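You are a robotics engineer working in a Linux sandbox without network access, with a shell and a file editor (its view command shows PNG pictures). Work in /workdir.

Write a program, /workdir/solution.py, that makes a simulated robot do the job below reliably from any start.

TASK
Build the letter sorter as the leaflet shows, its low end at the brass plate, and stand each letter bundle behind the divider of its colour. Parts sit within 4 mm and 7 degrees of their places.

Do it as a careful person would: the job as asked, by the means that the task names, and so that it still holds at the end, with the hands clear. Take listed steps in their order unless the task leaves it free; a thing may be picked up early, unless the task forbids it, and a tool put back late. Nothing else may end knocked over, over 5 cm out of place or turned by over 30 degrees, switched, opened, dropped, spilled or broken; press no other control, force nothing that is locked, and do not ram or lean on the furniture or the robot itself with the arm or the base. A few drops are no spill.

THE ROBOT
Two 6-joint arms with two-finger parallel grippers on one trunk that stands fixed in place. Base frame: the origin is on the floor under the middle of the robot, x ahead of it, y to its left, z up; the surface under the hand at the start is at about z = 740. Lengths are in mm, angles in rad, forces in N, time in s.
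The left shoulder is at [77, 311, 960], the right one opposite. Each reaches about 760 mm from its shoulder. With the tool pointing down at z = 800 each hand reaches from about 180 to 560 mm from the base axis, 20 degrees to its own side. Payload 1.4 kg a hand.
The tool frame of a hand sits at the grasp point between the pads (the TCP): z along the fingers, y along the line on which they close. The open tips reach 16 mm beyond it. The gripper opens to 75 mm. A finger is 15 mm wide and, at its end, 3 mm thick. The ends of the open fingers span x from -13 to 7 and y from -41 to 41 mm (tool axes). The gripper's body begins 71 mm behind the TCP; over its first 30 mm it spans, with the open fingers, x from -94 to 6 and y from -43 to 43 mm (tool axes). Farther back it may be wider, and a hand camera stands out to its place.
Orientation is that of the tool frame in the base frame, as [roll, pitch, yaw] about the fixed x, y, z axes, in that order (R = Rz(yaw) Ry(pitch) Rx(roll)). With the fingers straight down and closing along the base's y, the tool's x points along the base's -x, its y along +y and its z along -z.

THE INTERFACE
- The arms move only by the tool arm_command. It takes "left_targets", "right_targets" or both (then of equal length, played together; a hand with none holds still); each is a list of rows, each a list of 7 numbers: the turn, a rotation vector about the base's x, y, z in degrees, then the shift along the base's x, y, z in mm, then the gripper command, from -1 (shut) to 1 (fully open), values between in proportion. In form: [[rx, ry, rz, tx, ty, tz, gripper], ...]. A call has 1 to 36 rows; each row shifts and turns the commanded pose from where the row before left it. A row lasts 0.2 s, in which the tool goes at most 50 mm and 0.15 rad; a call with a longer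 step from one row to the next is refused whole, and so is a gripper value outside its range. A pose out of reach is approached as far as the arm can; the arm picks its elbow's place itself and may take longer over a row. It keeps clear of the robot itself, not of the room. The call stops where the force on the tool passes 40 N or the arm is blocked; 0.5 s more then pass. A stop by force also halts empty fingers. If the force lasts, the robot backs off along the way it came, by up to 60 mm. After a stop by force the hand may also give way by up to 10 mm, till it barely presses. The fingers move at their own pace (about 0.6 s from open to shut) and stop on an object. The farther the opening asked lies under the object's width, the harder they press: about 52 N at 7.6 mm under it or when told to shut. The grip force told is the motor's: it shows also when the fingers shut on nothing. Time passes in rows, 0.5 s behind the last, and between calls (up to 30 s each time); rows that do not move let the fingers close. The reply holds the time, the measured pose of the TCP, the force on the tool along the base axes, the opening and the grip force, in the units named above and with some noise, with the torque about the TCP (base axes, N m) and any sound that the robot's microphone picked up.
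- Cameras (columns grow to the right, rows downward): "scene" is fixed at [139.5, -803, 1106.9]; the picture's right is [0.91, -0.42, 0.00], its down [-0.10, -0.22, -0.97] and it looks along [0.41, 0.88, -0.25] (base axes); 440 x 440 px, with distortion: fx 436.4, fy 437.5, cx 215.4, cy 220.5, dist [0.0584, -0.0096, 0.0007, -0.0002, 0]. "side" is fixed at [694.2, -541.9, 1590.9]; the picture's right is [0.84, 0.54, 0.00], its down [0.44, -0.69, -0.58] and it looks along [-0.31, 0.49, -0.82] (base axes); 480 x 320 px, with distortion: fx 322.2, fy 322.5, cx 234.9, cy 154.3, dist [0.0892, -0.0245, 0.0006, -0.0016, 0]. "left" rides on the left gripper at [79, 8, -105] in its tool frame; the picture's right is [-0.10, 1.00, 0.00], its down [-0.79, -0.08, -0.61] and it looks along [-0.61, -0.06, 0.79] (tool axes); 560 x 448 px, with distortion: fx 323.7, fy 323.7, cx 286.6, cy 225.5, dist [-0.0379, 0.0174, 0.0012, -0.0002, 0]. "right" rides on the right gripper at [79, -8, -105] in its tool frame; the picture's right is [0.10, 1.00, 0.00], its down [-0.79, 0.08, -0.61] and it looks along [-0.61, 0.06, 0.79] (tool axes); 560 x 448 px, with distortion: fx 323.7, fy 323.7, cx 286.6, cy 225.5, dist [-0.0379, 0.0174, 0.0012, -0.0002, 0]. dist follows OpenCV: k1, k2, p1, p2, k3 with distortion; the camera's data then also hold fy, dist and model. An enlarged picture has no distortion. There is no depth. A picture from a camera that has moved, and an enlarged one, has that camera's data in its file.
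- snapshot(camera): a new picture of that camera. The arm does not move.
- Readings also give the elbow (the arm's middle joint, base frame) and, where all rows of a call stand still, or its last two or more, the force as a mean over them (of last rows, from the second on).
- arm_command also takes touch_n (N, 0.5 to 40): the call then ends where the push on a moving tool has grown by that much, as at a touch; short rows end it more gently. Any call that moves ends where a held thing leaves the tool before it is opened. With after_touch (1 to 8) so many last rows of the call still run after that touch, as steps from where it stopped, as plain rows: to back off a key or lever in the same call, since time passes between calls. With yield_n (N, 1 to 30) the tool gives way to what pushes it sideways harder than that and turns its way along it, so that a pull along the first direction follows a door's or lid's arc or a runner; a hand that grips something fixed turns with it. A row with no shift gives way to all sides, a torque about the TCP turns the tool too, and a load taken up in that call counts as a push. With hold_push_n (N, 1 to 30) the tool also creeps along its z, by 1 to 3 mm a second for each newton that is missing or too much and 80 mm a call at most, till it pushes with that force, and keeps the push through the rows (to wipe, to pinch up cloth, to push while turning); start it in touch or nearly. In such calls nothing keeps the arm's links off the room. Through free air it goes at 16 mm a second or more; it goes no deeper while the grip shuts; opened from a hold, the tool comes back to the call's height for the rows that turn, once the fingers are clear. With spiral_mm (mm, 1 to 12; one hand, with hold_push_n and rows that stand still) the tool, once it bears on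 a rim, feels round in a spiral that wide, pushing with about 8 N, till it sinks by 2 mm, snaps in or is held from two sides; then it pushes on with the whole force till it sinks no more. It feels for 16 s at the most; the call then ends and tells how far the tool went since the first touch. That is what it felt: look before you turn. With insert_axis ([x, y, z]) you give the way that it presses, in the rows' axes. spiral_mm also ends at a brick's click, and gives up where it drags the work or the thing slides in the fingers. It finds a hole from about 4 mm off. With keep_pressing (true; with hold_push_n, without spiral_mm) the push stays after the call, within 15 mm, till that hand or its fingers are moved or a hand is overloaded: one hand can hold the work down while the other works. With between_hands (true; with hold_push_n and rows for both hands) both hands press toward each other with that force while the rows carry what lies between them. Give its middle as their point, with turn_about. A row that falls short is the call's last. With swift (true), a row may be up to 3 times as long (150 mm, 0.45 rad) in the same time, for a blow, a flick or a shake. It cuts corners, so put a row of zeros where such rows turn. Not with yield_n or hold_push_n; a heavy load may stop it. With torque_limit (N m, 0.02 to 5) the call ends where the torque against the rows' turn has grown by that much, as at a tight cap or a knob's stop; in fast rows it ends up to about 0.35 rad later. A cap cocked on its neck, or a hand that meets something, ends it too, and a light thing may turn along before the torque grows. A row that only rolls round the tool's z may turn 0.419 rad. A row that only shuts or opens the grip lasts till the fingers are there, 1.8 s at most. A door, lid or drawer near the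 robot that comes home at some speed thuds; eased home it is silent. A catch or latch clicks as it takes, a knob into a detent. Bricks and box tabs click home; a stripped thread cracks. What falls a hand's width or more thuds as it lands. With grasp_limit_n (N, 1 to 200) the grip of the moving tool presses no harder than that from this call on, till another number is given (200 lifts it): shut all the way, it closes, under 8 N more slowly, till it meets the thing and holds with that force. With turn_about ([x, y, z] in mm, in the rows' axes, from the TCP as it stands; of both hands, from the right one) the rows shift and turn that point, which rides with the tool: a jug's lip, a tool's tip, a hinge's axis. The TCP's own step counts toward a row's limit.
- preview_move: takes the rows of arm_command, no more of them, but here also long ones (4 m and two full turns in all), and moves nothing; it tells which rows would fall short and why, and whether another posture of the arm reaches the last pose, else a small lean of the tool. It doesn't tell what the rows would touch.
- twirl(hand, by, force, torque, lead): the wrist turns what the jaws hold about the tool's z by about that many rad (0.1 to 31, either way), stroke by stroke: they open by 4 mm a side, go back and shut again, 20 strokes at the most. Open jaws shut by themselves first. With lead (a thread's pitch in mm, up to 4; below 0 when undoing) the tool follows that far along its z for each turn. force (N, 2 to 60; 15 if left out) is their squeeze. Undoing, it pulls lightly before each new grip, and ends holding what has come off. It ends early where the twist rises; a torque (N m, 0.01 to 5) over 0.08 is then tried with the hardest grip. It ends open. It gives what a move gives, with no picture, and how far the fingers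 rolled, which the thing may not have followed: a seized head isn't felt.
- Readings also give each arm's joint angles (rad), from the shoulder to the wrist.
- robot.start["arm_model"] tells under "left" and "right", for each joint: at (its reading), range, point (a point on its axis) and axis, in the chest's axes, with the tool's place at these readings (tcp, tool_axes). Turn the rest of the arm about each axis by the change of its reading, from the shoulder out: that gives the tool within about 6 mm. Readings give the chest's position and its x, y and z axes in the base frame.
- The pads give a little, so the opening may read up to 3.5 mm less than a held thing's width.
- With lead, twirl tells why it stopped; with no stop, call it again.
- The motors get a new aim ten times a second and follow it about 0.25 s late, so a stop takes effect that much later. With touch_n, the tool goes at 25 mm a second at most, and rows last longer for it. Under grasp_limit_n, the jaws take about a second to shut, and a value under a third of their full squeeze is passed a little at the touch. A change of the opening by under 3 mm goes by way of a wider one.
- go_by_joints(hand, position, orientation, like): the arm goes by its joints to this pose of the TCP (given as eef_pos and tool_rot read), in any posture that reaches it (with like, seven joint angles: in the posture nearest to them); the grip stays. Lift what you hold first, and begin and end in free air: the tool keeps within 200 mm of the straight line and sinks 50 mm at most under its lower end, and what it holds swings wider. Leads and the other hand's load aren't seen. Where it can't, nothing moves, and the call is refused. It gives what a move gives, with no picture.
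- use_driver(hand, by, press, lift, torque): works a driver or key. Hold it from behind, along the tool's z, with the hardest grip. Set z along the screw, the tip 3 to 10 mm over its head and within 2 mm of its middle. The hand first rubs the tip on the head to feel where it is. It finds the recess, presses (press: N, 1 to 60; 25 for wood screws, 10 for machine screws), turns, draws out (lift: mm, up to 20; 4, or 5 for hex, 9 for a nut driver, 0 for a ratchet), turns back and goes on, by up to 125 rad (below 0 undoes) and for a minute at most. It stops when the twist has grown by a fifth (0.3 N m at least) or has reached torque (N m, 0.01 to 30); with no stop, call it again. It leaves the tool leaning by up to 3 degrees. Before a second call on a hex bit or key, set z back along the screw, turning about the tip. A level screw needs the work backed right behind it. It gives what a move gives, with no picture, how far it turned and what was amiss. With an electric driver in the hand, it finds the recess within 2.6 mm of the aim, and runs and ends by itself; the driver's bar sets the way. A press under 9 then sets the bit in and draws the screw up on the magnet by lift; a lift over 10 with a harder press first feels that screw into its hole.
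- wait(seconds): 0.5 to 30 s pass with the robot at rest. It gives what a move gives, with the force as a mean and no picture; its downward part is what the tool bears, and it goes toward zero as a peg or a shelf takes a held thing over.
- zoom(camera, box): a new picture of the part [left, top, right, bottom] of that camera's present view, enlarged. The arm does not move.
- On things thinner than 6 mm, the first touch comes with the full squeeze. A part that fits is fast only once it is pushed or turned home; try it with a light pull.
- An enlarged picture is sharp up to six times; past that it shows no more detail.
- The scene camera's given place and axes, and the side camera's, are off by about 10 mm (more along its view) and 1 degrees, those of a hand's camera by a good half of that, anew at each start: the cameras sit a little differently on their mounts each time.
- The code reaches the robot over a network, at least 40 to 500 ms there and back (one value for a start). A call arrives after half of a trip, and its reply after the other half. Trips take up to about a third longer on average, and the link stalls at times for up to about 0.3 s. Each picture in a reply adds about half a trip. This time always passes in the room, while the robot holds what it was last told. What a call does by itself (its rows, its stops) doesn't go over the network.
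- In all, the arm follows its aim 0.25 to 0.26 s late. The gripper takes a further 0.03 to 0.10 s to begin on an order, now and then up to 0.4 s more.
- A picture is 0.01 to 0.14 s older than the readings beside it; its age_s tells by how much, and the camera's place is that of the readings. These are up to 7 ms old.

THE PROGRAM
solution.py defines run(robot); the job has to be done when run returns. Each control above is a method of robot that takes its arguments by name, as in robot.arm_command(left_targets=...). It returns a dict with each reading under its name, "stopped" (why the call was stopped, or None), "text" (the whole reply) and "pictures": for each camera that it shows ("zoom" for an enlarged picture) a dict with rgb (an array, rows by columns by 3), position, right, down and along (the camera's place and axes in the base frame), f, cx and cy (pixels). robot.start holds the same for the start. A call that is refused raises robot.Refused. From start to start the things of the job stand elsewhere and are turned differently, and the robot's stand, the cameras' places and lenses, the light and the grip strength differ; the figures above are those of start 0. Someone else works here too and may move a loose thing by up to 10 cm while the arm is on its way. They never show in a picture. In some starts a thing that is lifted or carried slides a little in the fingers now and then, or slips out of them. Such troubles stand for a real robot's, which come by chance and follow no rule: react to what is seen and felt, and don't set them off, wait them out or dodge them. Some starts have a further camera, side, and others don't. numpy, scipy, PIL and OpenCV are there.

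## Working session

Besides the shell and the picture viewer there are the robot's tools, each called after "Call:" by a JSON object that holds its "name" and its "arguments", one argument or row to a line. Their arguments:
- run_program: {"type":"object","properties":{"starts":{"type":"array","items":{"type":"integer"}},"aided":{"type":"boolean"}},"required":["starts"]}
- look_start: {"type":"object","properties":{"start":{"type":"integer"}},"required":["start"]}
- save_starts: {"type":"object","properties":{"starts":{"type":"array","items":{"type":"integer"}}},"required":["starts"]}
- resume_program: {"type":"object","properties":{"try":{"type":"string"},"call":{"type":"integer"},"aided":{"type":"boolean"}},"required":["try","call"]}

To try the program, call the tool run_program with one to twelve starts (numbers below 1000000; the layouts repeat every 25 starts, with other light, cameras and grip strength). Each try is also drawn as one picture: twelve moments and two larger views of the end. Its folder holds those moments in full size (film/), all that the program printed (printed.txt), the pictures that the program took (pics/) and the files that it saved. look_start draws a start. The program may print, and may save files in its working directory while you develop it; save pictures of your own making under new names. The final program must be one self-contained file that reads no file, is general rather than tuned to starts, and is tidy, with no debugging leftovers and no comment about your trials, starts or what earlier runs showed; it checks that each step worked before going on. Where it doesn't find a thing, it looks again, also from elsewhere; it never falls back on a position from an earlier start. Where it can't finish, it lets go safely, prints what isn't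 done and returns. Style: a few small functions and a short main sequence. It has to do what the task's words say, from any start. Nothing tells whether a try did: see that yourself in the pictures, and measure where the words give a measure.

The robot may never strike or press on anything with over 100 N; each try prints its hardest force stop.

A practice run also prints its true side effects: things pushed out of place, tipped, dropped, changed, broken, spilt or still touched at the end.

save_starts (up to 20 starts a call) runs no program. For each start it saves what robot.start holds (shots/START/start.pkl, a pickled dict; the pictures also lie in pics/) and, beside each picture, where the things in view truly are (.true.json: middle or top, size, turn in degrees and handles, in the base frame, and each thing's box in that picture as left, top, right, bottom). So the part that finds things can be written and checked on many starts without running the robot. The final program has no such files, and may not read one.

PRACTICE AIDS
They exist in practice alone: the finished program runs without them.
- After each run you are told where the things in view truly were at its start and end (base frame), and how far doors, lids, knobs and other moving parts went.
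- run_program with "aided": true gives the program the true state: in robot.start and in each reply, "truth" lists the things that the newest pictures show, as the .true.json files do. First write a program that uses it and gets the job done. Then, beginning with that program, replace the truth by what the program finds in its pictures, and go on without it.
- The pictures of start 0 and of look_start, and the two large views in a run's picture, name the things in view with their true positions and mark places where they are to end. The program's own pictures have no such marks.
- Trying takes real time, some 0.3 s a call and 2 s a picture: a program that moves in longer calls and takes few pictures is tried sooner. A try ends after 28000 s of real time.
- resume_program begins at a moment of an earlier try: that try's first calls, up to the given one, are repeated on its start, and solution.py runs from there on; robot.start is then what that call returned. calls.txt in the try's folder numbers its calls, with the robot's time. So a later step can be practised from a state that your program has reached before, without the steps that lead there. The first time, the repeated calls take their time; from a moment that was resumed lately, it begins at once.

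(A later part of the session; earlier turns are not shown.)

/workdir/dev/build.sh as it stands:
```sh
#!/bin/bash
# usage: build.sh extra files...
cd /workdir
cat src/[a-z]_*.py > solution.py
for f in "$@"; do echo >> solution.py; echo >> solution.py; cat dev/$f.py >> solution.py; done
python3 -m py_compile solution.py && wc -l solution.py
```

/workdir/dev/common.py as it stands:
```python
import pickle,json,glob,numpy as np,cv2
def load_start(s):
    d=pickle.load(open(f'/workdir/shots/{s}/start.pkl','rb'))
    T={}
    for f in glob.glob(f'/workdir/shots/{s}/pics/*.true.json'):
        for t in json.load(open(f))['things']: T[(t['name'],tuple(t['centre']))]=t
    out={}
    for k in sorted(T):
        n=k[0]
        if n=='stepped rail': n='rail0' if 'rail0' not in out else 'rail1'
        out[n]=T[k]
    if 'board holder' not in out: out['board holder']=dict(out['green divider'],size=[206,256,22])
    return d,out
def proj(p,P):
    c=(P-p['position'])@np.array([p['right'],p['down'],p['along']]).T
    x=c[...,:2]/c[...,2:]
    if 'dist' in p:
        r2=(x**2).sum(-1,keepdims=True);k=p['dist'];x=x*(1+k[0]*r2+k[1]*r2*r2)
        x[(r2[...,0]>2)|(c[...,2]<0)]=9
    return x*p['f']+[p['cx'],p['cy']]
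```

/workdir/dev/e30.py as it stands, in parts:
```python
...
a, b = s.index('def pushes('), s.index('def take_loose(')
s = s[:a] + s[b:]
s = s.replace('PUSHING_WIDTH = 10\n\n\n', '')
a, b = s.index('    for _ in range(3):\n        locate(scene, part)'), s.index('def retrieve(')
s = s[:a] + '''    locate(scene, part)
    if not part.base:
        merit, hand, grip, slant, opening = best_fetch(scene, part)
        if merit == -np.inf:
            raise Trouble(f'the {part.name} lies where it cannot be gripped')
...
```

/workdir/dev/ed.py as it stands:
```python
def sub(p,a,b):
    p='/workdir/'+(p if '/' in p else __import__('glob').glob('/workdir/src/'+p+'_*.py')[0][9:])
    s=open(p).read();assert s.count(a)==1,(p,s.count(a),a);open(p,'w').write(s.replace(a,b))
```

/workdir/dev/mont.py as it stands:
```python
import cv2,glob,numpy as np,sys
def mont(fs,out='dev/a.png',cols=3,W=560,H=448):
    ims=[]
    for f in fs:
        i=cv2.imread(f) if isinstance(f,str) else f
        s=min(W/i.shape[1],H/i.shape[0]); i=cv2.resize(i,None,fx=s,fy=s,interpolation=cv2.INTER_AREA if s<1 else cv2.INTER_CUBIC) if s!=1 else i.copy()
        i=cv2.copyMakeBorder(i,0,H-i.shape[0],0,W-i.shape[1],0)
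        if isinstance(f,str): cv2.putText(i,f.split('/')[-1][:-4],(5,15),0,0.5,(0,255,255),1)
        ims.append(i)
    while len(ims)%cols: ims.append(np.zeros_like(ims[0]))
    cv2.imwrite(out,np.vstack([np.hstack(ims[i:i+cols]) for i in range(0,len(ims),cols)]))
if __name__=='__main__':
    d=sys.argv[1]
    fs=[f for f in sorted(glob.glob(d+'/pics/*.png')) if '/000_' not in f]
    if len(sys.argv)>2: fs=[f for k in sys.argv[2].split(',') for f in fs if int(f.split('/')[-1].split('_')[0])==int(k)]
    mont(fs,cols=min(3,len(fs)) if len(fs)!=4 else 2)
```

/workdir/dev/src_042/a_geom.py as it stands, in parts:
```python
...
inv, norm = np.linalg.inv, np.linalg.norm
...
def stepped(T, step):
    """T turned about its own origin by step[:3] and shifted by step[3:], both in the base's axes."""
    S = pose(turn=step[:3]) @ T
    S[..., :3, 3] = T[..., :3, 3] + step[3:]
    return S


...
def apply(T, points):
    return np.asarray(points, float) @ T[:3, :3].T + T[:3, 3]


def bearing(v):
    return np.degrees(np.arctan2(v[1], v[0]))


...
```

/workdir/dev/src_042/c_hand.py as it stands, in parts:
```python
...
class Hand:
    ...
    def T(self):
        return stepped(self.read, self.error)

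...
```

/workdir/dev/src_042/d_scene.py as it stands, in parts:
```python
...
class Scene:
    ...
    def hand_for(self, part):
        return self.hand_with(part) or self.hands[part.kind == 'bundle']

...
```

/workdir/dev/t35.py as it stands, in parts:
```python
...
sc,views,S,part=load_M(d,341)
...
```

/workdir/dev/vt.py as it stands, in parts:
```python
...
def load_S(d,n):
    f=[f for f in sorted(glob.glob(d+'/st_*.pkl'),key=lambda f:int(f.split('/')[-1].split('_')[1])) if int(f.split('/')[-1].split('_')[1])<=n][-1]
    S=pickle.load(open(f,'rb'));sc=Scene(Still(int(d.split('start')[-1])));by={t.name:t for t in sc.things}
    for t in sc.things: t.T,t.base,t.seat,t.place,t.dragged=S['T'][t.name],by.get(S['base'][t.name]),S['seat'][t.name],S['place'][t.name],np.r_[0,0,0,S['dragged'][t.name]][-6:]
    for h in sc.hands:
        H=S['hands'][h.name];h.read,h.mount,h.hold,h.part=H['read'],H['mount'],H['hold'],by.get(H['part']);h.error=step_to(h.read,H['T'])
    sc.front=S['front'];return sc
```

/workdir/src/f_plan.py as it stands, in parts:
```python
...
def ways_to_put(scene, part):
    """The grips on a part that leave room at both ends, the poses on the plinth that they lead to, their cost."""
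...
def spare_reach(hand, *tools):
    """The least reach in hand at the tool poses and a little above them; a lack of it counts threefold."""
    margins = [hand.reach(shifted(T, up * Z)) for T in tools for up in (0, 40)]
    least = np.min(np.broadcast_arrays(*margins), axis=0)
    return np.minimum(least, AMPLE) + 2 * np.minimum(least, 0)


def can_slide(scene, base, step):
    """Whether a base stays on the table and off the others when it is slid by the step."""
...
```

```bash
cd /workdir; cat src/i_job.py src/d_scene.py; cat dev/t38.py; cat dev/dbg.py
```

```text
# ---------------------------------------------------------------- the job

def arrange(scene, part):
    """Slides the plinth and the part's holder as far as it takes to have both in reach."""
    for _ in range(5):
        settled = scene.arranged is not None and near(scene.arranged, scene.plinth.T, 30, 10)
        if not settled and (step := plinth_slide(scene)) is not None:
            slide(scene, scene.plinth, step)
        elif part.base in scene.holders and (step := holder_slide(scene, part)) is not None:
            slide(scene, part.base, step)
            scene.arranged = None
        else:
            break
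    scene.arranged = scene.plinth.T


def build(scene, part):
    """Puts a part in, from its holder or from wherever an earlier attempt has left it, and checks it."""
    if part.fallen:
        retrieve(scene, part)
    elif scene.troubles == 5 and scene.hand_with(part):
        put_back(scene.hand_with(part), scene)
    hand, plinth = scene.hand_for(part), scene.plinth
    observer = scene.other(hand)
    arrange(scene, part)
    if not hand.part:
        grip, part.place = best_way(scene, part)
        hand.hold = inv(grip)
        approach(hand, scene, part, grip)
    observer.opening, place = 75, plinth.T @ part.place
    observer.travel(lookout(observer, scene, place, place @ inv(hand.hold)), scene.headroom())
    if not hand.part:
        hand.hold = take(hand, scene, part, grip)
        hand.part, part.base = part, None
        hand.go(shifted(hand.T, LIFT * Z), pace=6)
    sight(observer, scene, plinth)
    put(hand, scene)
    close_up(observer, scene, part)
    if part.share < .3 or not in_place(scene, part, 4, 3.5):
        raise Trouble(f'the {part.name} has not stayed in its place')


def recover(scene, trouble):
    """Finds out how things stand after a trouble."""
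    for hand in scene.hands:
        if (part := hand.part) and hand.width < 1:
            part.T = shifted(part.T, Z * (TABLE - apply(part.T, part.corners)[:, 2].min()))
            part.fallen, hand.part = True, None
    if isinstance(trouble, Missing) and not scene.hand_with(trouble.part):
        trouble.part.fallen, trouble.part.base = True, None
    scene.arranged = None
    if isinstance(trouble, Lost):
        find_again(scene, trouble.base)


def persist(task, scene, *arguments):
    """Does a task, and after a trouble takes stock and tries again."""
    last = None
    for scene.troubles in range(12):
        try:
            if last:
                recover(scene, last)
            return task(scene, *arguments)
        except Trouble as trouble:
            print(f'Trouble: {trouble}.')
            last = trouble
    raise last


def misplaced(scene):
    """The parts that neither hand's camera shows in their places."""
    doubtful = scene.parts
    for hand in scene.hands:
        stand_back(scene.other(hand), scene)
        place = scene.plinth.T @ doubtful[-1].place
        hand.opening = 75
        hand.travel(lookout(hand, scene, place, scene.other(hand).T), scene.headroom())
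        sight(hand, scene, scene.plinth)
        close_up(hand, scene, doubtful[-1])
        doubtful = [part for part in doubtful if part.share < .25 or not in_place(scene, part, 5, 5)]
        if not doubtful:
            break
    return doubtful


def withdraw(scene):
    """Sets down what the hands still hold, and takes them clear of the work."""
    for hand in scene.hands:
        with suppress(Trouble):
            if hand.part and hand.width > 1 and not hand.part.fallen:
                put_back(hand, scene)
        with suppress(Trouble):
            if hand.part and hand.width > 1:
                lay_down(hand, scene)
        with suppress(Trouble):
            hand.part = None
            stand_back(hand, scene)


def run(robot):
    scene = Scene(robot)
    undone = list(scene.parts)
    try:
        persist(survey, scene)
        for part in scene.parts:
            persist(build, scene, part)
            undone.remove(part)
        undone = persist(misplaced, scene)
    except Exception as trouble:  # whatever it was, the hands must still let go
        print(f'Giving up: {trouble}.')
    withdraw(scene)
    print('Not in place: ' + ', '.join(part.name for part in undone) + '.' if undone else 'The sorter is built and filled.')


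# ---------------------------------------------------------------- the scene

# For each kind of thing: how far under its top it is gripped, how wide the fingers stand around it when they take it
# and when they let go, and the heights above its place at which it is lined up, each with the miss that is allowed.
KINDS = {'rail': (32, 24, 18, ((45, 4), (20, 1.4))), 'divider': (32, 22, 16, ((65, 4), (45, 1.4))),
         'bundle': (14, 40, 26, ((80, 2.5), (14, 1.5))), 'plinth': (-4, 52, 50, ()), 'holder': (0, 0, 0, ())}
PINCH_WIDTH = {'rail': 56, 'divider': 26.4, 'plinth': 42.4}  # a rail's second step, the tab beside a notch, a groove's wall
PINCHES = {'rail': [((-60, 0, 28), 0)], 'divider': [((x, 0, 1), 90) for x in (-66.8, 66.8)]}  # place and turn


class Thing:
    """A base, or a part that belongs at the pose place on the plinth.

    A part stands in a base at the pose seat. With no base it is in a hand, or it has fallen.
    """

    def __init__(self, name, shape, base=None, seat=np.eye(4), place=None):
        self.name, self.shape, self.base, self.seat, self.place = name, shape, base, seat, place
        self.T, self.dragged, self.kind = on_table(5000, 0, 0) @ seat, np.zeros(6), name.split()[-1]
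        self.share = 0  # of its edges, in the last view that it was fitted to
        self.slot, self.fallen = seat, False  # its seat in its holder, and whether it has yet to be got hold of again
        self.depth, self.wide, self.release, self.hovers = KINDS[self.kind]
        low, high = shape.boxes[:, 0].min(0), shape.boxes[:, 1].max(0)
        self.size, self.middle = high - low, (high + low) / 2
        self.corners = low + self.size * np.indices((2, 2, 2)).reshape(3, -1).T

    def upright(self):
        """Its pose without the play that it has in its base."""
        return self.base.T @ self.seat if self.base else self.T

    def opening(self):
        """How wide the fingers stand as they come down around it."""
        return self.release if self.base and self.base.kind == 'plinth' else self.wide

    def width(self, grip):
        """How far apart it keeps the fingers: by its thickness, or where they pinch it across its edges."""
        return self.size[1] if abs(grip[1, 1]) > .5 else PINCH_WIDTH[self.kind]


def solids_of(things):
    return [(thing.shape, thing.T) for thing in things]


class Scene:
    """The hands, the three bases, and the parts in the order in which they are put in."""

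    def __init__(self, robot):
        self.hands = [Hand(robot, 'left'), Hand(robot, 'right')]
        self.plinth = Thing('plinth', base_shape(190, 212, 24, (-50, 50), [3.6] * 2, 189.2, X))
        boards = Thing('board holder', base_shape(206, 255.4, 22, BOARD_SLOTS, [2.8] * 5 + [3.7] * 2, 191, Y))
        letters = Thing('letter holder', base_shape(164, 224, 26, LETTER_SLOTS, [12.6] * 4, 147, Y))
        self.holders, self.bases, self.parts = [boards, letters], [boards, letters, self.plinth], []
        self.front = self.arranged = None  # the table's near edge, and where the plinth was last found to stand well
        self.troubles, self.random = 0, np.random.default_rng(0)
        for name, slot, side in (('first rail', 6, -1), ('second rail', 5, 1)):
            seat, place = pose((0, BOARD_SLOTS[slot], SLOT_FLOOR)), pose((50 * side, 0, GROOVE_FLOOR), 90 * Z)
            self.parts.append(Thing(name, rail_shape(), boards, seat, place))
        for colour in DIVIDER_ORDER:
            i, seat = LEAFLET.index(colour), pose((0, BOARD_SLOTS[BOARD_KIT.index(colour)], SLOT_FLOOR))
            place = pose((0, SLOT_X[i], GROOVE_FLOOR + STEP_Z[i] - 26))
            self.parts.append(Thing(f'{colour} divider', divider_shape(colour), boards, seat, place))
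        for colour in BUNDLE_ORDER:
            i, seat = LEAFLET.index(colour), pose((0, LETTER_SLOTS[LETTER_KIT.index(colour)], SLOT_FLOOR))
            place = pose((0, SLOT_X[i] + 20, GROOVE_FLOOR + STEP_Z[i + 1]))
            self.parts.append(Thing(f'{colour} bundle', bundle_shape(colour), letters, seat, place))
        self.things = self.bases + self.parts

    def group(self, base):
        return [base] + [part for part in self.parts if part.base is base]

    def move(self, base, T):
        change = T @ inv(base.T)
        for thing in self.group(base):
            thing.T = change @ thing.T

    def headroom(self):
        """A height above which nothing is in the way."""
        return 30 + max(apply(part.T, part.corners)[:, 2].max() for part in self.parts if not self.hand_with(part))

    def table(self):
        shape = Shape()
        shape.box((self.front, -700, TABLE - 30), (690, 700, TABLE))
        return shape, np.eye(4)

    def shuffled(self, cost, spread):
        """Costs of choices, with some chance in them for each trouble in a row, so that a retry goes another way."""
        return cost + self.troubles * spread * self.random.random(len(cost))

    def hand_with(self, part):
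        return next((hand for hand in self.hands if hand.part is part), None)

    def hand_for(self, part):
        return self.hand_with(part) or self.hands[part.kind == 'bundle']

    def holder_of(self, part):
        return self.holders[part.kind == 'bundle']

    def other(self, hand):
        return self.hands[hand is self.hands[0]]
from vt import *
import glob
def desc(sc,part):
    h=sc.hand_for(part);g,p=best_way(sc,part)
    return 'x%d l%d pick %.0f place %.0f'%(g[0,3],round(np.degrees(np.arcsin(-g[2,0]))),spare_reach(h,part.T@g),spare_reach(h,sc.plinth.T@p@g))
for d in sorted(glob.glob('/workdir/runs/042_*'))+['/workdir/runs/030_start127','/workdir/runs/030_start136']:
    n=[int(l.split()[0]) for l in open(d+'/log.txt') if 'take left first rail' in l][0]
    sc=load_S(d,n);part=sc.parts[0];o=desc(sc,part)
    st=holder_slide(sc,part)
    if st is not None: sc.move(part.base,stepped(part.base.T,st));o+=' -> %s '%st[3:5]+desc(sc,part)
    print(d[-3:],o)
# ---- development only
import time as _t, pickle as _pk, traceback as _tb
np.set_printoptions(precision=1, suppress=True, linewidth=200, legacy='1.25')
def heading(T): return bearing(T[:, 0])
_log = open('log.txt', 'w')
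_S = SimpleNamespace(n=0, t=0, truth={}, scene=None, depth=0, ov=0, last=None, shares=[])
def L(*a): print('%3d %4.0f' % (_S.n, _S.t), ' ' * _S.depth, ' '.join(' '.join(map(str, a)).split()).replace('[ ', '[').replace(' ]', ']').replace('-0. ', '0 ').replace('. ', ' ').replace('.]', ']'), file=_log, flush=True)
class Spy:
    def __init__(s, r):
        s.r = r; s.start = r.start; s.Refused = r.Refused; s.keep(r.start)
    def keep(s, rep):
        tr = rep.get('truth')
        if tr:
            tr = tr['things'] if isinstance(tr, dict) and 'things' in tr else tr
            _S.truth = tr
    def __getattr__(s, k):
        f = getattr(s.r, k)
        def g(**kw):
            rep = f(**kw); _S.n += 1; _S.t = rep.get('t', _S.t); s.keep(rep); _S.last = rep
            if rep.get('stopped') and 'left the tool' in rep['stopped']: print('DROP', _S.n, [(h.part.name, h.T[:3, 3].round()) for h in _S.scene.hands if h.part], rep['stopped'][:18])
            if rep.get('stopped'): L('STOPPED', rep['stopped'], rep['text'][:200].replace('\n', ' | '))
            if k == 'arm_command':
                for line in rep['text'].split('\n'):
                    if 'out of reach' in line: L('TEXT', line[:300], [np.round(v, 2).tolist() for kk, v in rep.items() if 'joint angles' in kk])
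                for line in rep['text'].split('\n'):
                    if 'sound' in line.lower() or 'heard' in line.lower(): L('SOUND', line[:200])
            return rep
        return g
def overlay(view, things, solids, k=2):
    im = cv2.resize(np.clip(view.rgb[..., ::-1], 0, 255).astype(np.uint8), None, fx=k, fy=k, interpolation=cv2.INTER_CUBIC)
    for t in things:
        s = visible_edges(view, t.shape, t.T, [(o.shape, o.T) for o in solids])
        if not len(s): continue
        off, st, g, w = edge_candidates(view, s, 4)
        ok = ((abs(off) < 1.3) & (st > .15)).any(1)
        for u, o in zip((view.project(s[:, :3]) + .5) * k - .5, ok): cv2.circle(im, tuple(np.round(u * 4).astype(int)), 4, (0, 255, 0) if o else (255, 0, 255), -1, 8, 2)
    return im
def true_T(thing):
    name = {'plinth': 'sorter plinth', 'first rail': 'stepped rail', 'second rail': 'stepped rail'}.get(thing.name, thing.name.replace(' bundle', ' letter bundle'))
    c = [t for t in _S.truth if t['name'] == name]
    if not c: return None
    t = min(c, key=lambda t: norm(np.array(t['centre']) - apply(thing.T, Z * t['size'][2] / 2)))
    return t
def rel_err(part):
    "estimate minus truth of the part's middle, in the plinth's frame"
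    pl = _S.scene.plinth; a, b = true_T(part), true_T(pl)
    if not a or not b: return ''
    P = on_table(*b['centre'][:2], b['yaw'])
    tr = apply(inv(P), a['centre']); es = apply(inv(pl.T) @ part.T, Z * a['size'][2] / 2)
    return 'err %s yaw %.1f tilt %s' % (es - tr, (heading(inv(pl.T) @ part.T) - a['yaw'] + b['yaw'] + 90) % 180 - 90, a['tilt'])
def base_err(base):
    a = true_T(base)
    if not a: return ''
    return 'err %s %.1f' % (base.T[:2, 3] - a['centre'][:2], (heading(base.T) - a['yaw'] + 180) % 360 - 180)
def wrap(name, before=None, after=None, owner=None):
    f = getattr(owner, name) if owner else globals()[name]
    def g(*a, **k):
        if before: L(name, before(*a, **k))
        _S.depth += bool(before)
        try: r = f(*a, **k)
        except Trouble as e:
            L('!!', name, e); raise
        finally: _S.depth -= bool(before)
        if after:
            o = after(r, *a, **k)
            if o is not None: L(name, o)
        return r
    setattr(owner, name, g) if owner else globals().__setitem__(name, g)
_fits = []
def _fit_after(r, views, things, solids, beliefs, radii):
    _fits.append((r, views, things, solids)); del _fits[:-6]
def _save(tag, views, things, solids):
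    for i, v in enumerate(views):
        cv2.imwrite('ov_%03d_%s%d.jpg' % (_S.n, tag, i), overlay(v, things, solids, 1.5), [1, 88])
def _dump(tag, **k):
    sc = _S.scene
    _pk.dump(dict(T={t.name: t.T for t in sc.things}, base={t.name: t.base and t.base.name for t in sc.things}, seat={t.name: t.seat for t in sc.things}, truth=_S.truth,
                  place={t.name: t.place for t in sc.things}, fallen={t.name: t.fallen for t in sc.things}, dragged={t.name: t.dragged for t in sc.things}, front=sc.front, arranged=sc.arranged,
                  hands={h.name: dict(opening=h.opening, given_mount=h.given_mount, lens={k: v for k, v in h.lens.items() if k != 'rgb'}, T=h.T, read=h.read, mount=h.mount, balance=h.balance, width=h.width, hold=h.hold, part=h.part and h.part.name) for h in sc.hands}, **k),
             open('st_%03d_%s.pkl' % (_S.n, tag), 'wb'))
def _sight_after(v, hand, scene, base, *a, **k):
    if v is None: return '%s %s None' % (hand.name, base.name)
    _save('s', [v], scene.group(base), scene.things + [scene.other(hand)]); _dump('s', view=v.T)
    return '%s %s %.2f (%s) e %s %s' % (hand.name[0], base.name[:6], _S.share, ' '.join('%d' % (10 * t.share) for t in scene.group(base)), hand.error, base_err(base))
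def _watch_after(res, hand, scene, *a, **k):
    r, views, things, solids = _fits[-1]; part = hand.part or things[-1]
    _save('w', views, things, solids); _dump('w', views=[v.T for v in views])
    off = own_step(scene.plinth.T @ part.place, part.T)
    f = _S.last.get(hand.name + '_ft_force')
    return '%.2f %.2f off %s hold %s %s' % (part.share, r, off, own_step(_S.hold0, hand.hold), rel_err(part))
def _take_after(r, hand, scene, thing, grip, *a, **k):
    _S.hold0 = inv(grip)
    return 'width %.1f off %s' % (hand.width, own_step(thing.T @ grip, hand.T))
def _follow_after(r, hand, poses, *a, **k):
    return '%s %d -> %s lag %s F %s' % (hand.name[0], len(poses), hand.T[:3, 3], step_to(hand.read, hand.aim), np.array(_S.last[hand.name + '_ft_force']).round())
wrap('fit', after=_fit_after)
wrap('lock', after=lambda r, *a, **k: (setattr(_S, 'share', r), _S.shares.append(r))[0])
wrap('calibrate', after=lambda r, h: '%s %s %s' % (h.name, r, own_step(h.given_mount, h.mount)))
wrap('search', after=lambda r, h, v, sc, b, *a: (_save('f', [v], sc.group(b), sc.things), '%s %s %s %s %s' % (b.name, r, b.T[:2, 3], round(heading(b.T)), base_err(b)) + ' shares ' + ' '.join('%.2f' % x for x in _S.shares[-6:]))[1])
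_sight0 = sight
def sight(hand, scene, base, *a, **k):
    try: return _sight0(hand, scene, base, *a, **k)
    except Lost:
        v = _fits[-1][1][0]; _save('x', [v], scene.group(base), scene.things); _dump('x', view=hand.T @ hand.mount); L('lost %.2f' % _S.share, base_err(base)); raise
wrap('sight', after=_sight_after)
wrap('watch', after=_watch_after)
wrap('table_front', after=lambda r, *a: r)
wrap('face_brass_plate', before=lambda sc: '', after=lambda r, sc: base_err(sc.plinth))
wrap('take', before=lambda h, sc, t, g, *a, **k: '%s %s x %d lean %d' % (h.name, t.name, g[0, 3], np.degrees(np.arcsin(-g[2, 0]))), after=_take_after)
wrap('slide', before=lambda sc, b, s: '%s %s' % (b.name, s), after=lambda r, sc, b, s: 'dragged %s' % b.dragged)
wrap('square_up', after=lambda r, sc: '%s %s %s' % (sc.hands[0].error, sc.hands[1].error, base_err(sc.plinth)))
wrap('plinth_slide', after=lambda r, sc: str(r))
def persist(task, scene, *a, _p=persist):
    try: return _p(task, scene, *a)
    except Trouble: raise
    except Exception: L(_tb.format_exc()); raise
wrap('recover', before=lambda *a: '')
def _gd(g): return 'at %s z %s y %s' % (g[:3, 3], (10 * g[:3, 2]).round(), (10 * g[:3, 1]).round())
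def _abs_err(part):
    t = true_T(part)
    return 'mid %s y %s z %s' % (apply(part.T, part.corners.mean(0)), 10 * part.T[:3, 1], 10 * part.T[:3, 2]) + (' true %s tilt %s' % (t['centre'], t['tilt']) if t else '')
wrap('make_out', before=lambda v, sc, p: (_dump('M', views=[x.T for x in v], part=p.name), _pk.dump([(x.rgb.astype(np.float16), x.f, x.centre, x.T, x.riders and (x.riders[0][0].boxes, x.riders[0][1])) for x in v], open('views_%03d.pkl' % _S.n, 'wb')), len(v))[2], after=lambda r, v, sc, p: (_save('m', v, [p], sc.things), _dump('m', views=[x.T for x in v]), '%s %s' % (p.base and p.base.name, _abs_err(p)))[2])
wrap('best_fetch', after=lambda r, sc, p: '%.0f %s %s slant %.1f open %s world %s %s' % (r[0], r[1].name, _gd(r[2]), r[3][1, 2], r[4], _gd(p.T @ r[2] @ r[3]), r[1].posture(p.T @ r[2] @ r[3])[1].round()))
wrap('meeting', after=lambda r, g, sc, p: '%s giver %s taker %s' % (_gd(r[1]), g.posture(r[0] @ inv(g.hold))[1].round(), sc.other(g).posture(r[0] @ r[1])[1].round()))
wrap('check_hold', after=lambda r, h, sc: '%s' % own_step(_S.hold0, h.hold))
for _n in ('locate', 'hand_over', 'take_loose', 'retrieve', 'push_to_rim', 'put_back', 'lay_down', 'misplaced'): wrap(_n, before=lambda *a: '')
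_eye0 = eye_on
def eye_on(hand, scene, thing, *a):
    T = thing.T
    try: _eye0(hand, scene, thing, *a)
    finally:
        if not thing.base and thing not in scene.bases:
            v = _fits[-1][1][0]; _save('e', [v], [thing], scene.things + [scene.other(hand)]); _dump('e', view=v.T)
            L('eye_on %s %.2f moved %s %s' % (hand.name[0], thing.share, own_step(T, thing.T), _abs_err(thing)))
wrap('put', before=lambda h, *a: h.part.name)
wrap('let_go', before=lambda h, *a: '')
wrap('build', before=lambda sc, p: p.name)
wrap('follow', after=_follow_after, owner=Hand)
wrap('grip', after=lambda r, h, o: '%s %s -> %.1f' % (h.name[0], o, r), owner=Hand)
wrap('__init__', after=lambda r, sc, *a: setattr(_S, 'scene', sc), owner=Scene)
_run = run
def run(robot):
    t0 = _t.process_time()
    try: _run(Spy(robot))
    except Exception: print(_tb.format_exc()[-60:]); L(_tb.format_exc())
    print('calls', _S.n, 't', _S.t, 'cpu %d' % (_t.process_time() - t0))
```

```bash
cd /workdir/dev; head -30 vt.py; cat > t39.py <<'E'
from vt import *
for d in ['/workdir/runs/030_start127','/workdir/runs/042_start146']:
    n=[int(l.split()[0]) for l in open(d+'/log.txt') if 'take left first rail' in l][0]
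    sc=load_S(d,n);part=sc.parts[0];h=sc.hand_for(part);holder=part.base
    print(d,'front',sc.front,'holder',holder.T[:3,3],bearing(holder.T[:,0]),'minx',apply(holder.T,holder.corners)[:,0].min(),'dragged',holder.dragged,'plinth',sc.plinth.T[:3,3],bearing(sc.plinth.T[:,0]),'part',part.T[:3,3])
    grips,places,cost=ways_to_put(sc,part)
    for x in range(0,-71,-10):
        for y in (0,-15,-30,15):
            st=np.array([0,0,0,x,y,0.]);ch=stepped(holder.T,st)@inv(holder.T)
            a=spare_reach(h,ch@part.T@grips);b=spare_reach(h,sc.plinth.T@places@grips);i=np.argmax(a+b-cost/4)
            print(x,y,can_slide(sc,holder,st),'%.0f %.0f'%(a[i],b[i]),end=' | ')
        print()
E
../dev/build.sh dbg; python3 t39.py
```

```text
import sys,time,os; sys.path.insert(0,'/workdir/dev')
from common import load_start,json,glob,pickle
from mont import mont
for f in sorted(glob.glob('/workdir/src/[a-z]_*.py')): exec(compile(open(f).read() if 'a_geom' in f else open(f).read(),f,'exec'))
np.set_printoptions(precision=2,suppress=True,linewidth=160,legacy='1.25')
def heading(T): return bearing(T[:, 0])
def load_pic(f):
    p=json.load(open(f.replace('.png','.json')));p['rgb']=cv2.imread(f)[...,::-1]
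    return p
def true_poses(s):
    d,T=load_start(s%25)
    return [on_table(*T[n]['centre'][:2],T[n]['yaw']) for n in ('board holder','letter holder','sorter plinth')]
def overlay(view,things,solids,k=2):
    im=cv2.resize(np.clip(view.rgb[...,::-1],0,255).astype(np.uint8),None,fx=k,fy=k,interpolation=cv2.INTER_CUBIC)
    for t in things:
        s=visible_edges(view,t.shape,t.T,[(o.shape,o.T) for o in solids])
        if not len(s): continue
        off,st,g,w=edge_candidates(view,s,4)
        ok=((abs(off)<1.3)&(st>.15)).any(1)
        for u,o in zip((view.project(s[:,:3])+.5)*k-.5,ok): cv2.circle(im,tuple(np.round(u*4).astype(int)),4,(0,255,0) if o else (255,0,255),-1,8,2)
    return im
class Still:
    def __init__(s,st,f=None): s.start,_=load_start(st%25);s.f=f
    def zoom(s,camera,box): return dict(pictures=dict(zoom=load_pic(s.f)))
def rundir(d):
    return d if os.path.isdir(d) else sorted(glob.glob('/workdir/runs/*_start%s'%d))[-1]
def pic_of(d,n):
    z=[int(l.split()[0]) for l in open(d+'/calls.txt') if 'zoom' in l]
    return sorted(glob.glob(d+'/pics/*_zoom.png'),key=lambda f:int(f.split('/')[-1].split('_')[0]))[z.index(n)]
def load_state(d,n,tag=None):
1889 solution.py
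/workdir/runs/030_start127 front 340.6104732931507 holder [487.78 217.82 740.  ] -109.31458449683005 minx 333.1957347285832 dragged [  0.     0.     0.   -35.42  70.77  -0.  ] plinth [448.79 -32.1  740.  ] -93.34768880938245 part [592.53 181.11 748.  ]
0 0 True -126 20 | 0 -15 True -127 20 | 0 -30 False -133 20 | 0 15 True -125 20 | 
-10 0 True -101 20 | -10 -15 True -107 20 | -10 -30 False -104 20 | -10 15 True -96 20 | 
-20 0 True -81 20 | -20 -15 False -78 20 | -20 -30 False -85 20 | -20 15 True -84 20 | 
-30 0 True -83 20 | -30 -15 False -80 20 | -30 -30 False -77 20 | -30 15 True -86 20 | 
-40 0 False -51 20 | -40 -15 False -66 20 | -40 -30 False -79 20 | -40 15 False -28 20 | 
-50 0 False 5 20 | -50 -15 False 4 20 | -50 -30 False 4 20 | -50 15 False 7 20 | 
-60 0 False 17 20 | -60 -15 False 16 20 | -60 -30 False 14 20 | -60 15 False 17 20 | 
-70 0 False 20 20 | -70 -15 False 20 20 | -70 -30 False 20 20 | -70 15 False 20 20 | 
/workdir/runs/042_start146 front 291.1826271522064 holder [417.4  214.93 740.  ] -99.18772478575087 minx 274.891131367831 dragged [0. 0. 0. 0. 0. 0.] plinth [399.39 -54.63 740.  ] 6.875586842472486 part [526.97 197.2  748.  ]
0 0 True 20 20 | 0 -15 True 20 20 | 0 -30 True 20 20 | 0 15 True 20 20 | 
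-10 0 True 20 20 | -10 -15 True 20 20 | -10 -30 True 20 20 | -10 15 True 20 20 | 
-20 0 True 20 20 | -20 -15 True 20 20 | -20 -30 False 20 20 | -20 15 True 20 20 | 
-30 0 False 20 20 | -30 -15 False 20 20 | -30 -30 False 20 20 | -30 15 False 20 20 | 
-40 0 False 20 20 | -40 -15 False 20 20 | -40 -30 False 20 20 | -40 15 False 20 20 | 
-50 0 False 20 20 | -50 -15 False 20 20 | -50 -30 False 20 20 | -50 15 False 20 20 | 
-60 0 False 20 20 | -60 -15 False 20 20 | -60 -30 False 20 20 | -60 15 False 20 20 | 
-70 0 False 20 20 | -70 -15 False 20 20 | -70 -30 False 20 20 | -70 15 False 20 20 | 
```

```bash
cd /workdir/dev; cat > e39.py <<'E'
from ed import sub
sub('f',"{'plinth': 10, 'holder': 45}","{'plinth': 10, 'holder': 60}")
sub('f',"1.5 * np.maximum(0, past_edge - 10)","np.maximum(0, past_edge - 20)")
E
python3 e39.py; python3 t38.py; ./build.sh dbg
```

```text
137 x20 l40 pick 3 place 20
138 x20 l10 pick 17 place 20
139 x60 l10 pick 20 place 20
140 x-60 l10 pick 17 place 20
141 x-20 l40 pick 20 place 20
142 x-20 l40 pick 20 place 20
143 x-60 l10 pick 20 place 20
144 x-60 l10 pick 20 place 20
145 x-60 l10 pick 20 place 20
146 x20 l0 pick 20 place 20
147 x-20 l0 pick 20 place 20
148 x60 l10 pick -95 place -7 -> [-10  45] x60 l10 pick 4 place -7
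127 x-60 l10 pick -130 place 20 -> [-50  30] x-60 l10 pick 8 place 20
136 x-60 l10 pick 17 place 20
1889 solution.py
```

Call:
{"name": "run_program", "arguments": {
  "starts": [152,173,162,161,198,177]
}}

```text
start 152: the program ran to its end; ended at 1064 s after 647 calls; force stops 0; side effects: none; picture: runs/043_start152/film.png
truly, at the start (base frame, mm): sorter plinth middle [535.0, -122.0, 752.0], turned -92.0 degrees; stepped rail middle [594.0, 127.0, 797.0], turned -106.0 degrees; stepped rail middle [630.0, 117.0, 797.0], turned -106.0 degrees; green divider middle [523.0, 148.0, 794.0], turned -106.0 degrees; yellow divider middle [417.0, 180.0, 794.0], turned -106.0 degrees; red divider middle [559.0, 138.0, 794.0], turned -106.0 degrees; blue divider middle [452.0, 169.0, 794.0], turned -106.0 degrees; black divider middle [488.0, 159.0, 794.0], turned -106.0 degrees; green letter bundle middle [578.0, -326.0, 793.0], turned -86.0 degrees; yellow letter bundle middle [463.0, -334.0, 793.0], turned -86.0 degrees; red letter bundle middle [636.0, -321.0, 793.0], turned -86.0 degrees; blue letter bundle middle [520.0, -330.0, 793.0], turned -86.0 degrees; letter holder middle [549.0, -328.0, 753.0], turned -86.0 degrees
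truly, at the end (base frame, mm): sorter plinth middle [443.0, -28.0, 752.0], turned -92.0 degrees; stepped rail middle [442.0, -78.0, 799.0], turned -2.0 degrees; stepped rail middle [445.0, 22.0, 799.0], turned -2.0 degrees; green divider middle [363.0, -26.0, 812.0], turned -92.0 degrees; yellow divider middle [403.0, -26.0, 826.0], turned -92.0 degrees; red divider middle [443.0, -28.0, 840.0], turned -92.0 degrees; blue divider middle [483.0, -29.0, 854.0], turned 88.0 degrees; black divider middle [525.0, -30.0, 868.0], turned -92.0 degrees; green letter bundle middle [384.0, -26.0, 851.0], turned -92.0 degrees; yellow letter bundle middle [422.0, -28.0, 865.0], turned -92.0 degrees; red letter bundle middle [464.0, -30.0, 879.0], turned 88.0 degrees; blue letter bundle middle [503.0, -27.0, 893.0], turned 88.0 degrees; letter holder middle [556.0, -327.0, 753.0], turned -86.0 degrees; board holder middle [542.0, 178.0, 751.0], turned -95.0 degrees
The sorter is built and filled.
calls 647 t 1063.8 cpu 124

start 173: the program ran to its end; ended at 888 s after 524 calls; force stops 0; side effects: none; picture: runs/043_start173/film.png
truly, at the start (base frame, mm): sorter plinth middle [589.0, -65.0, 752.0], turned 82.0 degrees; stepped rail middle [604.0, 219.0, 797.0], turned -103.0 degrees; stepped rail middle [640.0, 211.0, 797.0], turned -103.0 degrees; green divider middle [532.0, 236.0, 794.0], turned -103.0 degrees; yellow divider middle [424.0, 261.0, 794.0], turned -103.0 degrees; red divider middle [568.0, 228.0, 794.0], turned -103.0 degrees; blue divider middle [460.0, 253.0, 794.0], turned -103.0 degrees; black divider middle [496.0, 244.0, 794.0], turned -103.0 degrees; green letter bundle middle [549.0, -320.0, 793.0], turned -89.0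 degrees; yellow letter bundle middle [433.0, -322.0, 793.0], turned -89.0 degrees; red letter bundle middle [607.0, -319.0, 793.0], turned -89.0 degrees; blue letter bundle middle [491.0, -321.0, 793.0], turned -89.0 degrees; letter holder middle [520.0, -321.0, 753.0], turned -89.0 degrees; board holder middle [532.0, 236.0, 751.0], turned -103.0 degrees
truly, at the end (base frame, mm): sorter plinth middle [447.0, -72.0, 752.0], turned 92.0 degrees; stepped rail middle [446.0, -22.0, 799.0], turned -178.0 degrees; stepped rail middle [448.0, -122.0, 799.0], turned -178.0 degrees; green divider middle [527.0, -70.0, 812.0], turned 91.0 degrees; yellow divider middle [487.0, -71.0, 826.0], turned 91.0 degrees; red divider middle [447.0, -72.0, 840.0], turned 91.0 degrees; blue divider middle [407.0, -72.0, 854.0], turned 91.0 degrees; black divider middle [367.0, -74.0, 868.0], turned 91.0 degrees; green letter bundle middle [508.0, -69.0, 851.0], turned -89.0 degrees; yellow letter bundle middle [467.0, -70.0, 865.0], turned 91.0 degrees; red letter bundle middle [429.0, -73.0, 879.0], turned 90.0 degrees; blue letter bundle middle [387.0, -74.0, 893.0], turned 91.0 degrees; letter holder middle [522.0, -320.0, 753.0], turned -90.0 degrees; board holder middle [543.0, 246.0, 751.0], turned -105.0 degrees
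Trouble: the first rail has not gone in.
The sorter is built and filled.
calls 524 t 888.4 cpu 104

start 162: the program ran to its end; ended at 745 s after 467 calls; force stops 0; side effects: none; picture: runs/043_start162/film.png
truly, at the start (base frame, mm): sorter plinth middle [494.0, -69.0, 752.0], turned 179.0 degrees; stepped rail middle [652.0, 210.0, 797.0], turned -97.0 degrees; stepped rail middle [689.0, 205.0, 797.0], turned -97.0 degrees; green divider middle [579.0, 219.0, 794.0], turned -97.0 degrees; yellow divider middle [469.0, 232.0, 794.0], turned -97.0 degrees; red divider middle [616.0, 214.0, 794.0], turned -97.0 degrees; blue divider middle [505.0, 228.0, 794.0], turned -97.0 degrees; black divider middle [542.0, 223.0, 794.0], turned -97.0 degrees; green letter bundle middle [579.0, -292.0, 793.0], turned -75.0 degrees; yellow letter bundle middle [467.0, -321.0, 793.0], turned -75.0 degrees; red letter bundle middle [635.0, -277.0, 793.0], turned -75.0 degrees; blue letter bundle middle [523.0, -307.0, 793.0], turned -75.0 degrees; board holder middle [579.0, 219.0, 751.0], turned -97.0 degrees; letter holder middle [551.0, -299.0, 753.0], turned -75.0 degrees
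truly, at the end (base frame, mm): sorter plinth middle [438.0, -69.0, 752.0], turned 179.0 degrees; stepped rail middle [388.0, -68.0, 799.0], turned -91.0 degrees; stepped rail middle [488.0, -70.0, 799.0], turned -91.0 degrees; green divider middle [439.0, 11.0, 812.0], turned 179.0 degrees; yellow divider middle [439.0, -29.0, 826.0], turned 179.0 degrees; red divider middle [437.0, -69.0, 840.0], turned 179.0 degrees; blue divider middle [438.0, -109.0, 854.0], turned -1.0 degrees; black divider middle [436.0, -151.0, 868.0], turned 179.0 degrees; green letter bundle middle [438.0, -7.0, 851.0], turned 180.0 degrees; yellow letter bundle middle [437.0, -48.0, 865.0], turned 180.0 degrees; red letter bundle middle [437.0, -87.0, 879.0], turned -1.0 degrees; blue letter bundle middle [437.0, -128.0, 893.0], turned 179.0 degrees; letter holder middle [560.0, -301.0, 753.0], turned -75.0 degrees; board holder middle [575.0, 216.0, 751.0], turned -96.0 degrees
The sorter is built and filled.
calls 467 t 745.0 cpu 104

start 161: the program ran to its end; ended at 858 s after 466 calls; force stops 0; side effects: none; picture: runs/043_start161/film.png
truly, at the start (base frame, mm): sorter plinth middle [517.0, -47.0, 752.0], turned -99.0 degrees; stepped rail middle [593.0, 224.0, 797.0], turned -106.0 degrees; stepped rail middle [629.0, 213.0, 797.0], turned -106.0 degrees; green divider middle [522.0, 244.0, 794.0], turned -106.0 degrees; yellow divider middle [415.0, 275.0, 794.0], turned -106.0 degrees; red divider middle [558.0, 234.0, 794.0], turned -106.0 degrees; blue divider middle [451.0, 265.0, 794.0], turned -106.0 degrees; black divider middle [486.0, 254.0, 794.0], turned -106.0 degrees; green letter bundle middle [546.0, -274.0, 793.0], turned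 -97.0 degrees; yellow letter bundle middle [431.0, -261.0, 793.0], turned -97.0 degrees; red letter bundle middle [604.0, -281.0, 793.0], turned -97.0 degrees; blue letter bundle middle [489.0, -268.0, 793.0], turned -97.0 degrees; board holder middle [522.0, 244.0, 751.0], turned -106.0 degrees; letter holder middle [517.0, -271.0, 753.0], turned -97.0 degrees
truly, at the end (base frame, mm): sorter plinth middle [397.0, -34.0, 752.0], turned -90.0 degrees; stepped rail middle [397.0, -84.0, 799.0], turned 0.0 degrees; stepped rail middle [398.0, 16.0, 799.0], turned 0.0 degrees; green divider middle [318.0, -34.0, 812.0], turned -90.0 degrees; yellow divider middle [357.0, -34.0, 826.0], turned -90.0 degrees; red divider middle [397.0, -34.0, 840.0], turned -90.0 degrees; blue divider middle [438.0, -34.0, 854.0], turned 90.0 degrees; black divider middle [477.0, -34.0, 868.0], turned 90.0 degrees; green letter bundle middle [337.0, -33.0, 851.0], turned -90.0 degrees; yellow letter bundle middle [377.0, -33.0, 865.0], turned -90.0 degrees; red letter bundle middle [418.0, -34.0, 879.0], turned -90.0 degrees; blue letter bundle middle [458.0, -36.0, 893.0], turned -91.0 degrees; letter holder middle [521.0, -272.0, 753.0], turned -97.0 degrees; board holder middle [532.0, 244.0, 751.0], turned -106.0 degrees
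Trouble: the first rail has not stayed in its place.
The sorter is built and filled.
calls 466 t 858.1 cpu 76

start 198: the program ran to its end; ended at 867 s after 520 calls; force stops 0; side effects: none; picture: runs/043_start198/film.png
truly, at the start (base frame, mm): sorter plinth middle [589.0, -65.0, 752.0], turned 82.0 degrees; stepped rail middle [604.0, 219.0, 797.0], turned -103.0 degrees; stepped rail middle [640.0, 211.0, 797.0], turned -103.0 degrees; green divider middle [532.0, 236.0, 794.0], turned -103.0 degrees; yellow divider middle [424.0, 261.0, 794.0], turned -103.0 degrees; red divider middle [568.0, 227.0, 794.0], turned -103.0 degrees; blue divider middle [460.0, 253.0, 794.0], turned -103.0 degrees; black divider middle [496.0, 244.0, 794.0], turned -103.0 degrees; green letter bundle middle [549.0, -320.0, 793.0], turned -89.0 degrees; yellow letter bundle middle [433.0, -322.0, 793.0], turned -89.0 degrees; red letter bundle middle [607.0, -319.0, 793.0], turned -89.0 degrees; blue letter bundle middle [491.0, -321.0, 793.0], turned -89.0 degrees; letter holder middle [520.0, -321.0, 753.0], turned -89.0 degrees; board holder middle [532.0, 236.0, 751.0], turned -103.0 degrees
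truly, at the end (base frame, mm): sorter plinth middle [434.0, -23.0, 752.0], turned 92.0 degrees; stepped rail middle [432.0, 27.0, 799.0], turned -178.0 degrees; stepped rail middle [435.0, -72.0, 799.0], turned -178.0 degrees; green divider middle [514.0, -20.0, 812.0], turned 92.0 degrees; yellow divider middle [474.0, -22.0, 826.0], turned 92.0 degrees; red divider middle [434.0, -23.0, 840.0], turned 92.0 degrees; blue divider middle [394.0, -24.0, 854.0], turned 92.0 degrees; black divider middle [354.0, -25.0, 868.0], turned 92.0 degrees; green letter bundle middle [495.0, -21.0, 851.0], turned 92.0 degrees; yellow letter bundle middle [454.0, -21.0, 865.0], turned 92.0 degrees; red letter bundle middle [414.0, -23.0, 879.0], turned 91.0 degrees; blue letter bundle middle [374.0, -24.0, 893.0], turned 92.0 degrees; letter holder middle [530.0, -320.0, 753.0], turned -90.0 degrees; board holder middle [523.0, 240.0, 751.0], turned -105.0 degrees
The sorter is built and filled.
calls 520 t 866.8 cpu 89

start 177: the program ran to its end; ended at 985 s after 573 calls; force stops 0; side effects: none; picture: runs/043_start177/film.png
truly, at the start (base frame, mm): sorter plinth middle [535.0, -122.0, 752.0], turned -92.0 degrees; stepped rail middle [594.0, 127.0, 797.0], turned -106.0 degrees; stepped rail middle [630.0, 117.0, 797.0], turned -106.0 degrees; green divider middle [523.0, 148.0, 794.0], turned -106.0 degrees; yellow divider middle [417.0, 180.0, 794.0], turned -106.0 degrees; red divider middle [559.0, 138.0, 794.0], turned -106.0 degrees; blue divider middle [452.0, 169.0, 794.0], turned -106.0 degrees; black divider middle [488.0, 159.0, 794.0], turned -106.0 degrees; green letter bundle middle [578.0, -326.0, 793.0], turned -86.0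 degrees; yellow letter bundle middle [463.0, -334.0, 793.0], turned -86.0 degrees; red letter bundle middle [636.0, -321.0, 793.0], turned -86.0 degrees; blue letter bundle middle [520.0, -330.0, 793.0], turned -86.0 degrees; letter holder middle [549.0, -328.0, 753.0], turned -86.0 degrees; board holder middle [523.0, 148.0, 751.0], turned -106.0 degrees
truly, at the end (base frame, mm): sorter plinth middle [442.0, -21.0, 752.0], turned -92.0 degrees; stepped rail middle [440.0, -71.0, 799.0], turned -2.0 degrees; stepped rail middle [444.0, 29.0, 799.0], turned -2.0 degrees; green divider middle [362.0, -19.0, 812.0], turned -92.0 degrees; yellow divider middle [402.0, -20.0, 826.0], turned -92.0 degrees; red divider middle [442.0, -22.0, 840.0], turned -92.0 degrees; blue divider middle [482.0, -22.0, 854.0], turned 88.0 degrees; black divider middle [522.0, -24.0, 868.0], turned 88.0 degrees; green letter bundle middle [382.0, -19.0, 851.0], turned -92.0 degrees; yellow letter bundle middle [422.0, -21.0, 865.0], turned -92.0 degrees; red letter bundle middle [462.0, -23.0, 879.0], turned 88.0 degrees; blue letter bundle middle [502.0, -22.0, 893.0], turned -92.0 degrees; letter holder middle [558.0, -326.0, 753.0], turned -86.0 degrees; board holder middle [534.0, 190.0, 751.0], turned -111.0 degrees
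Trouble: the green divider has not gone in.
The sorter is built and filled.
calls 573 t 984.7 cpu 97
```

```bash
cd /workdir; rm -rf dev/src_043; cp -r src dev/src_043; for s in 152 177 173 198; do echo == $s; grep -e ' slide ' -e ' build ' -e '!!' runs/043_start$s/log.txt | cut -c1-120; done
```

```text
== 152
 19   34  build first rail
 19   34   slide plinth [0 0 0 -90 45 0]
 41   71   slide dragged [0 0 -0.1 -93.1 42.5 0]
 41   71   slide plinth [0 0 0 0 15 0]
 57   94   slide dragged [0 0 0.4 -93.8 53.3 0]
 57   94   slide board holder [0 0 0 -80 45 0]
 86  144   slide dragged [0 0 0.1 -90.5 40.9 0]
 86  144   slide plinth [0 0 0 0 15 0]
100  172   slide dragged [0 0 1.1 -94.1 62.6 0]
100  172   slide plinth [0 0 0 0 15 0]
114  193   slide dragged [0 0 1.5 -95.3 72.5 0]
142  235  build second rail
142  235   slide board holder [0 0 0 30 30 0]
159  262   slide dragged [0 0 -2.5 -66.2 63.8 0]
159  262   slide plinth [0 0 0 0 15 0]
180  299   slide dragged [0 0 0.9 -95.9 91.6 0]
180  299   slide plinth [0 0 0 0 15 0]
198  330   slide dragged [0 0 0.6 -95.5 98.6 0]
231  378  build black divider
231  378   slide board holder [0 0 0 20 0 0]
246  402   slide dragged [0 0 -3.1 -52.3 64 0]
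246  402   slide board holder [0 0 0 10 0 0]
262  434   slide dragged [0 0 -3.9 -50.4 66.3 0]
288  471  build blue divider
317  522  build red divider
317  522   slide board holder [0 0 0 20 0 0]
338  558   slide dragged [0 0 -3.1 -23.6 69.7 0]
338  558   slide board holder [0 0 0 -20 0 0]
351  581   slide dragged [0 0 -3.4 -38.9 69.3 0]
381  625  build green divider
413  674  build yellow divider
413  674   slide board holder [0 0 10 40 -30 0]
432  704   slide dragged [0 0 8.2 5.5 47.1 0]
432  704   slide board holder [0 0 0 0 -15 0]
446  728   slide dragged [0 0 9.4 4 42.2 0]
446  728   slide board holder [0 0 0 10 -15 0]
463  757   slide dragged [0 0 11.2 13.5 26.9 0]
490  798  build red bundle
490  798   slide letter holder [0 0 0 -100 0 0]
509  834   slide dragged [0 0 0 -96.5 -0.9 0]
540  880  build blue bundle
574  929  build green bundle
598  970  build yellow bundle
598  970   slide letter holder [0 0 0 100 0 0]
617 1006   slide dragged [0 0 -0.2 5.9 -2 0]
== 177
 17   30  build first rail
 17   30   slide plinth [0 0 0 -90 45 0]
 34   62   slide dragged [0 0 0.2 -91.2 41.9 -0]
 34   62   slide board holder [0 0 0 -80 45 0]
 50   96   slide dragged [0 0 -1.6 -76 35.6 0]
 50   96   slide plinth [0 0 0 0 15 0]
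 66  126   slide dragged [0 0 0 -88.6 54.1 -0]
 66  126   slide board holder [0 0 0 -10 45 0]
 88  166   slide dragged [0 0 -2.1 -93.5 78.9 0]
 88  166   slide plinth [0 0 0 0 45 0]
104  198   slide dragged [0 0 0.2 -89.5 94.4 -0]
136  247  build second rail
136  247   slide board holder [0 0 0 20 0 0]
156  279   slide dragged [0 0 -3.3 -63.8 76 -0]
156  279   slide plinth [0 0 0 0 15 0]
173  310   slide dragged [0 0 -0.3 -90.1 101.9 -0]
197  354  build black divider
197  354   slide board holder [0 0 0 20 0 0]
219  392   slide dragged [0 0 -4.3 -38.4 70.5 -0]
247  438  build blue divider
273  487  build red divider
273  487   slide board holder [0 0 0 -10 0 0]
289  516   slide dragged [0 0 -3.7 -44.5 69.7 -0]
316  559  build green divider
348  604    !! put the green divider has not gone in
348  604   !! build the green divider has not gone in
348  604  build green divider
364  623  build yellow divider
364  623   slide board holder [0 0 0 50 -30 0]
386  663   slide dragged [0 0 -4.4 5.1 40.3 -0]
410  704  build red bundle
410  704   slide letter holder [0 0 0 -100 0 0]
428  742   slide dragged [0 0 -0.2 -99.9 -0.3 -0]
456  789  build blue bundle
482  829  build green bundle
509  872  build yellow bundle
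509  872   slide letter holder [0 0 0 100 0 0]
534  917   slide dragged [0 0 -0.5 6.3 -2.3 -0]
== 173
 17   33  build first rail
 17   33   slide plinth [0 0 10 -150 15 0]
 40   70   slide dragged [0 0 10 -152.4 11.4 0]
 40   70   slide plinth [0 0 0 10 30 0]
 55   93   slide dragged [0 0 10.4 -144.2 38.6 0]
 55   93   slide board holder [0 0 0 -70 45 0]
 80  133   slide dragged [0 0 -0.6 -81.5 41.4 0]
107  177    !! put the first rail has not gone in
107  177   !! build the first rail has not gone in
107  177  build first rail
126  196  build second rail
126  196   slide board holder [0 0 0 20 0 0]
146  227   slide dragged [0 0 -3 -55.4 40 -0]
146  227   slide plinth [0 0 0 0 -45 0]
168  266   slide dragged [0 0 10.2 -142.2 -6.7 0]
195  308  build black divider
225  353  build blue divider
253  405  build red divider
277  450  build green divider
304  496  build yellow divider
304  496   slide board holder [0 0 0 60 -45 0]
321  526   slide dragged [0 0 -2 10.8 8.6 -0]
349  578  build red bundle
349  578   slide letter holder [0 0 0 -70 0 0]
366  612   slide dragged [0 0 -0.7 -63.4 0.4 0]
366  612   slide letter holder [0 0 0 -10 0 0]
382  636   slide dragged [0 0 -0.9 -64.1 -1.4 0]
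410  688  build blue bundle
439  742  build green bundle
471  788  build yellow bundle
471  788   slide letter holder [0 0 0 60 0 0]
493  828   slide dragged [0 0 -1.3 2.4 -2.9 0]
== 198
 17   28  build first rail
 17   28   slide plinth [0 0 10 -150 45 0]
 40   64   slide dragged [0 0 10.1 -153.8 41.7 -0]
 40   64   slide board holder [0 0 0 -70 45 0]
 66  112   slide dragged [0 0 -0.4 -73.5 46.4 0]
 66  112   slide board holder [0 0 0 0 45 0]
 82  137   slide dragged [0 0 -2.8 -73 88 -0]
109  179  build second rail
109  179   slide board holder [0 0 0 20 0 0]
123  203    !! follow the left hand was stopped in row 3 (left hand): the arm was blocked
127  208   slide dragged [0 0 -2.5 -77.7 87.2 -0]
127  208   slide board holder [0 0 0 10 0 0]
149  238   slide dragged [0 0 -2.6 -62 86.7 -0]
176  279  build black divider
201  318  build blue divider
227  364  build red divider
256  415  build green divider
287  462  build yellow divider
287  462   slide board holder [0 0 0 60 -45 0]
305  496   slide dragged [0 0 -1.8 6.2 56.6 -0]
305  496   slide board holder [0 0 0 -10 -45 0]
322  528   slide dragged [0 0 -1.9 -6.6 5.2 -0]
352  580  build red bundle
352  580   slide letter holder [0 0 0 -70 0 0]
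370  616   slide dragged [0 0 -0.2 -65.8 1 0]
398  662  build blue bundle
429  716  build green bundle
462  767  build yellow bundle
462  767   slide letter holder [0 0 0 70 0 0]
483  805   slide dragged [0 0 -0.5 10 -1 0]
```

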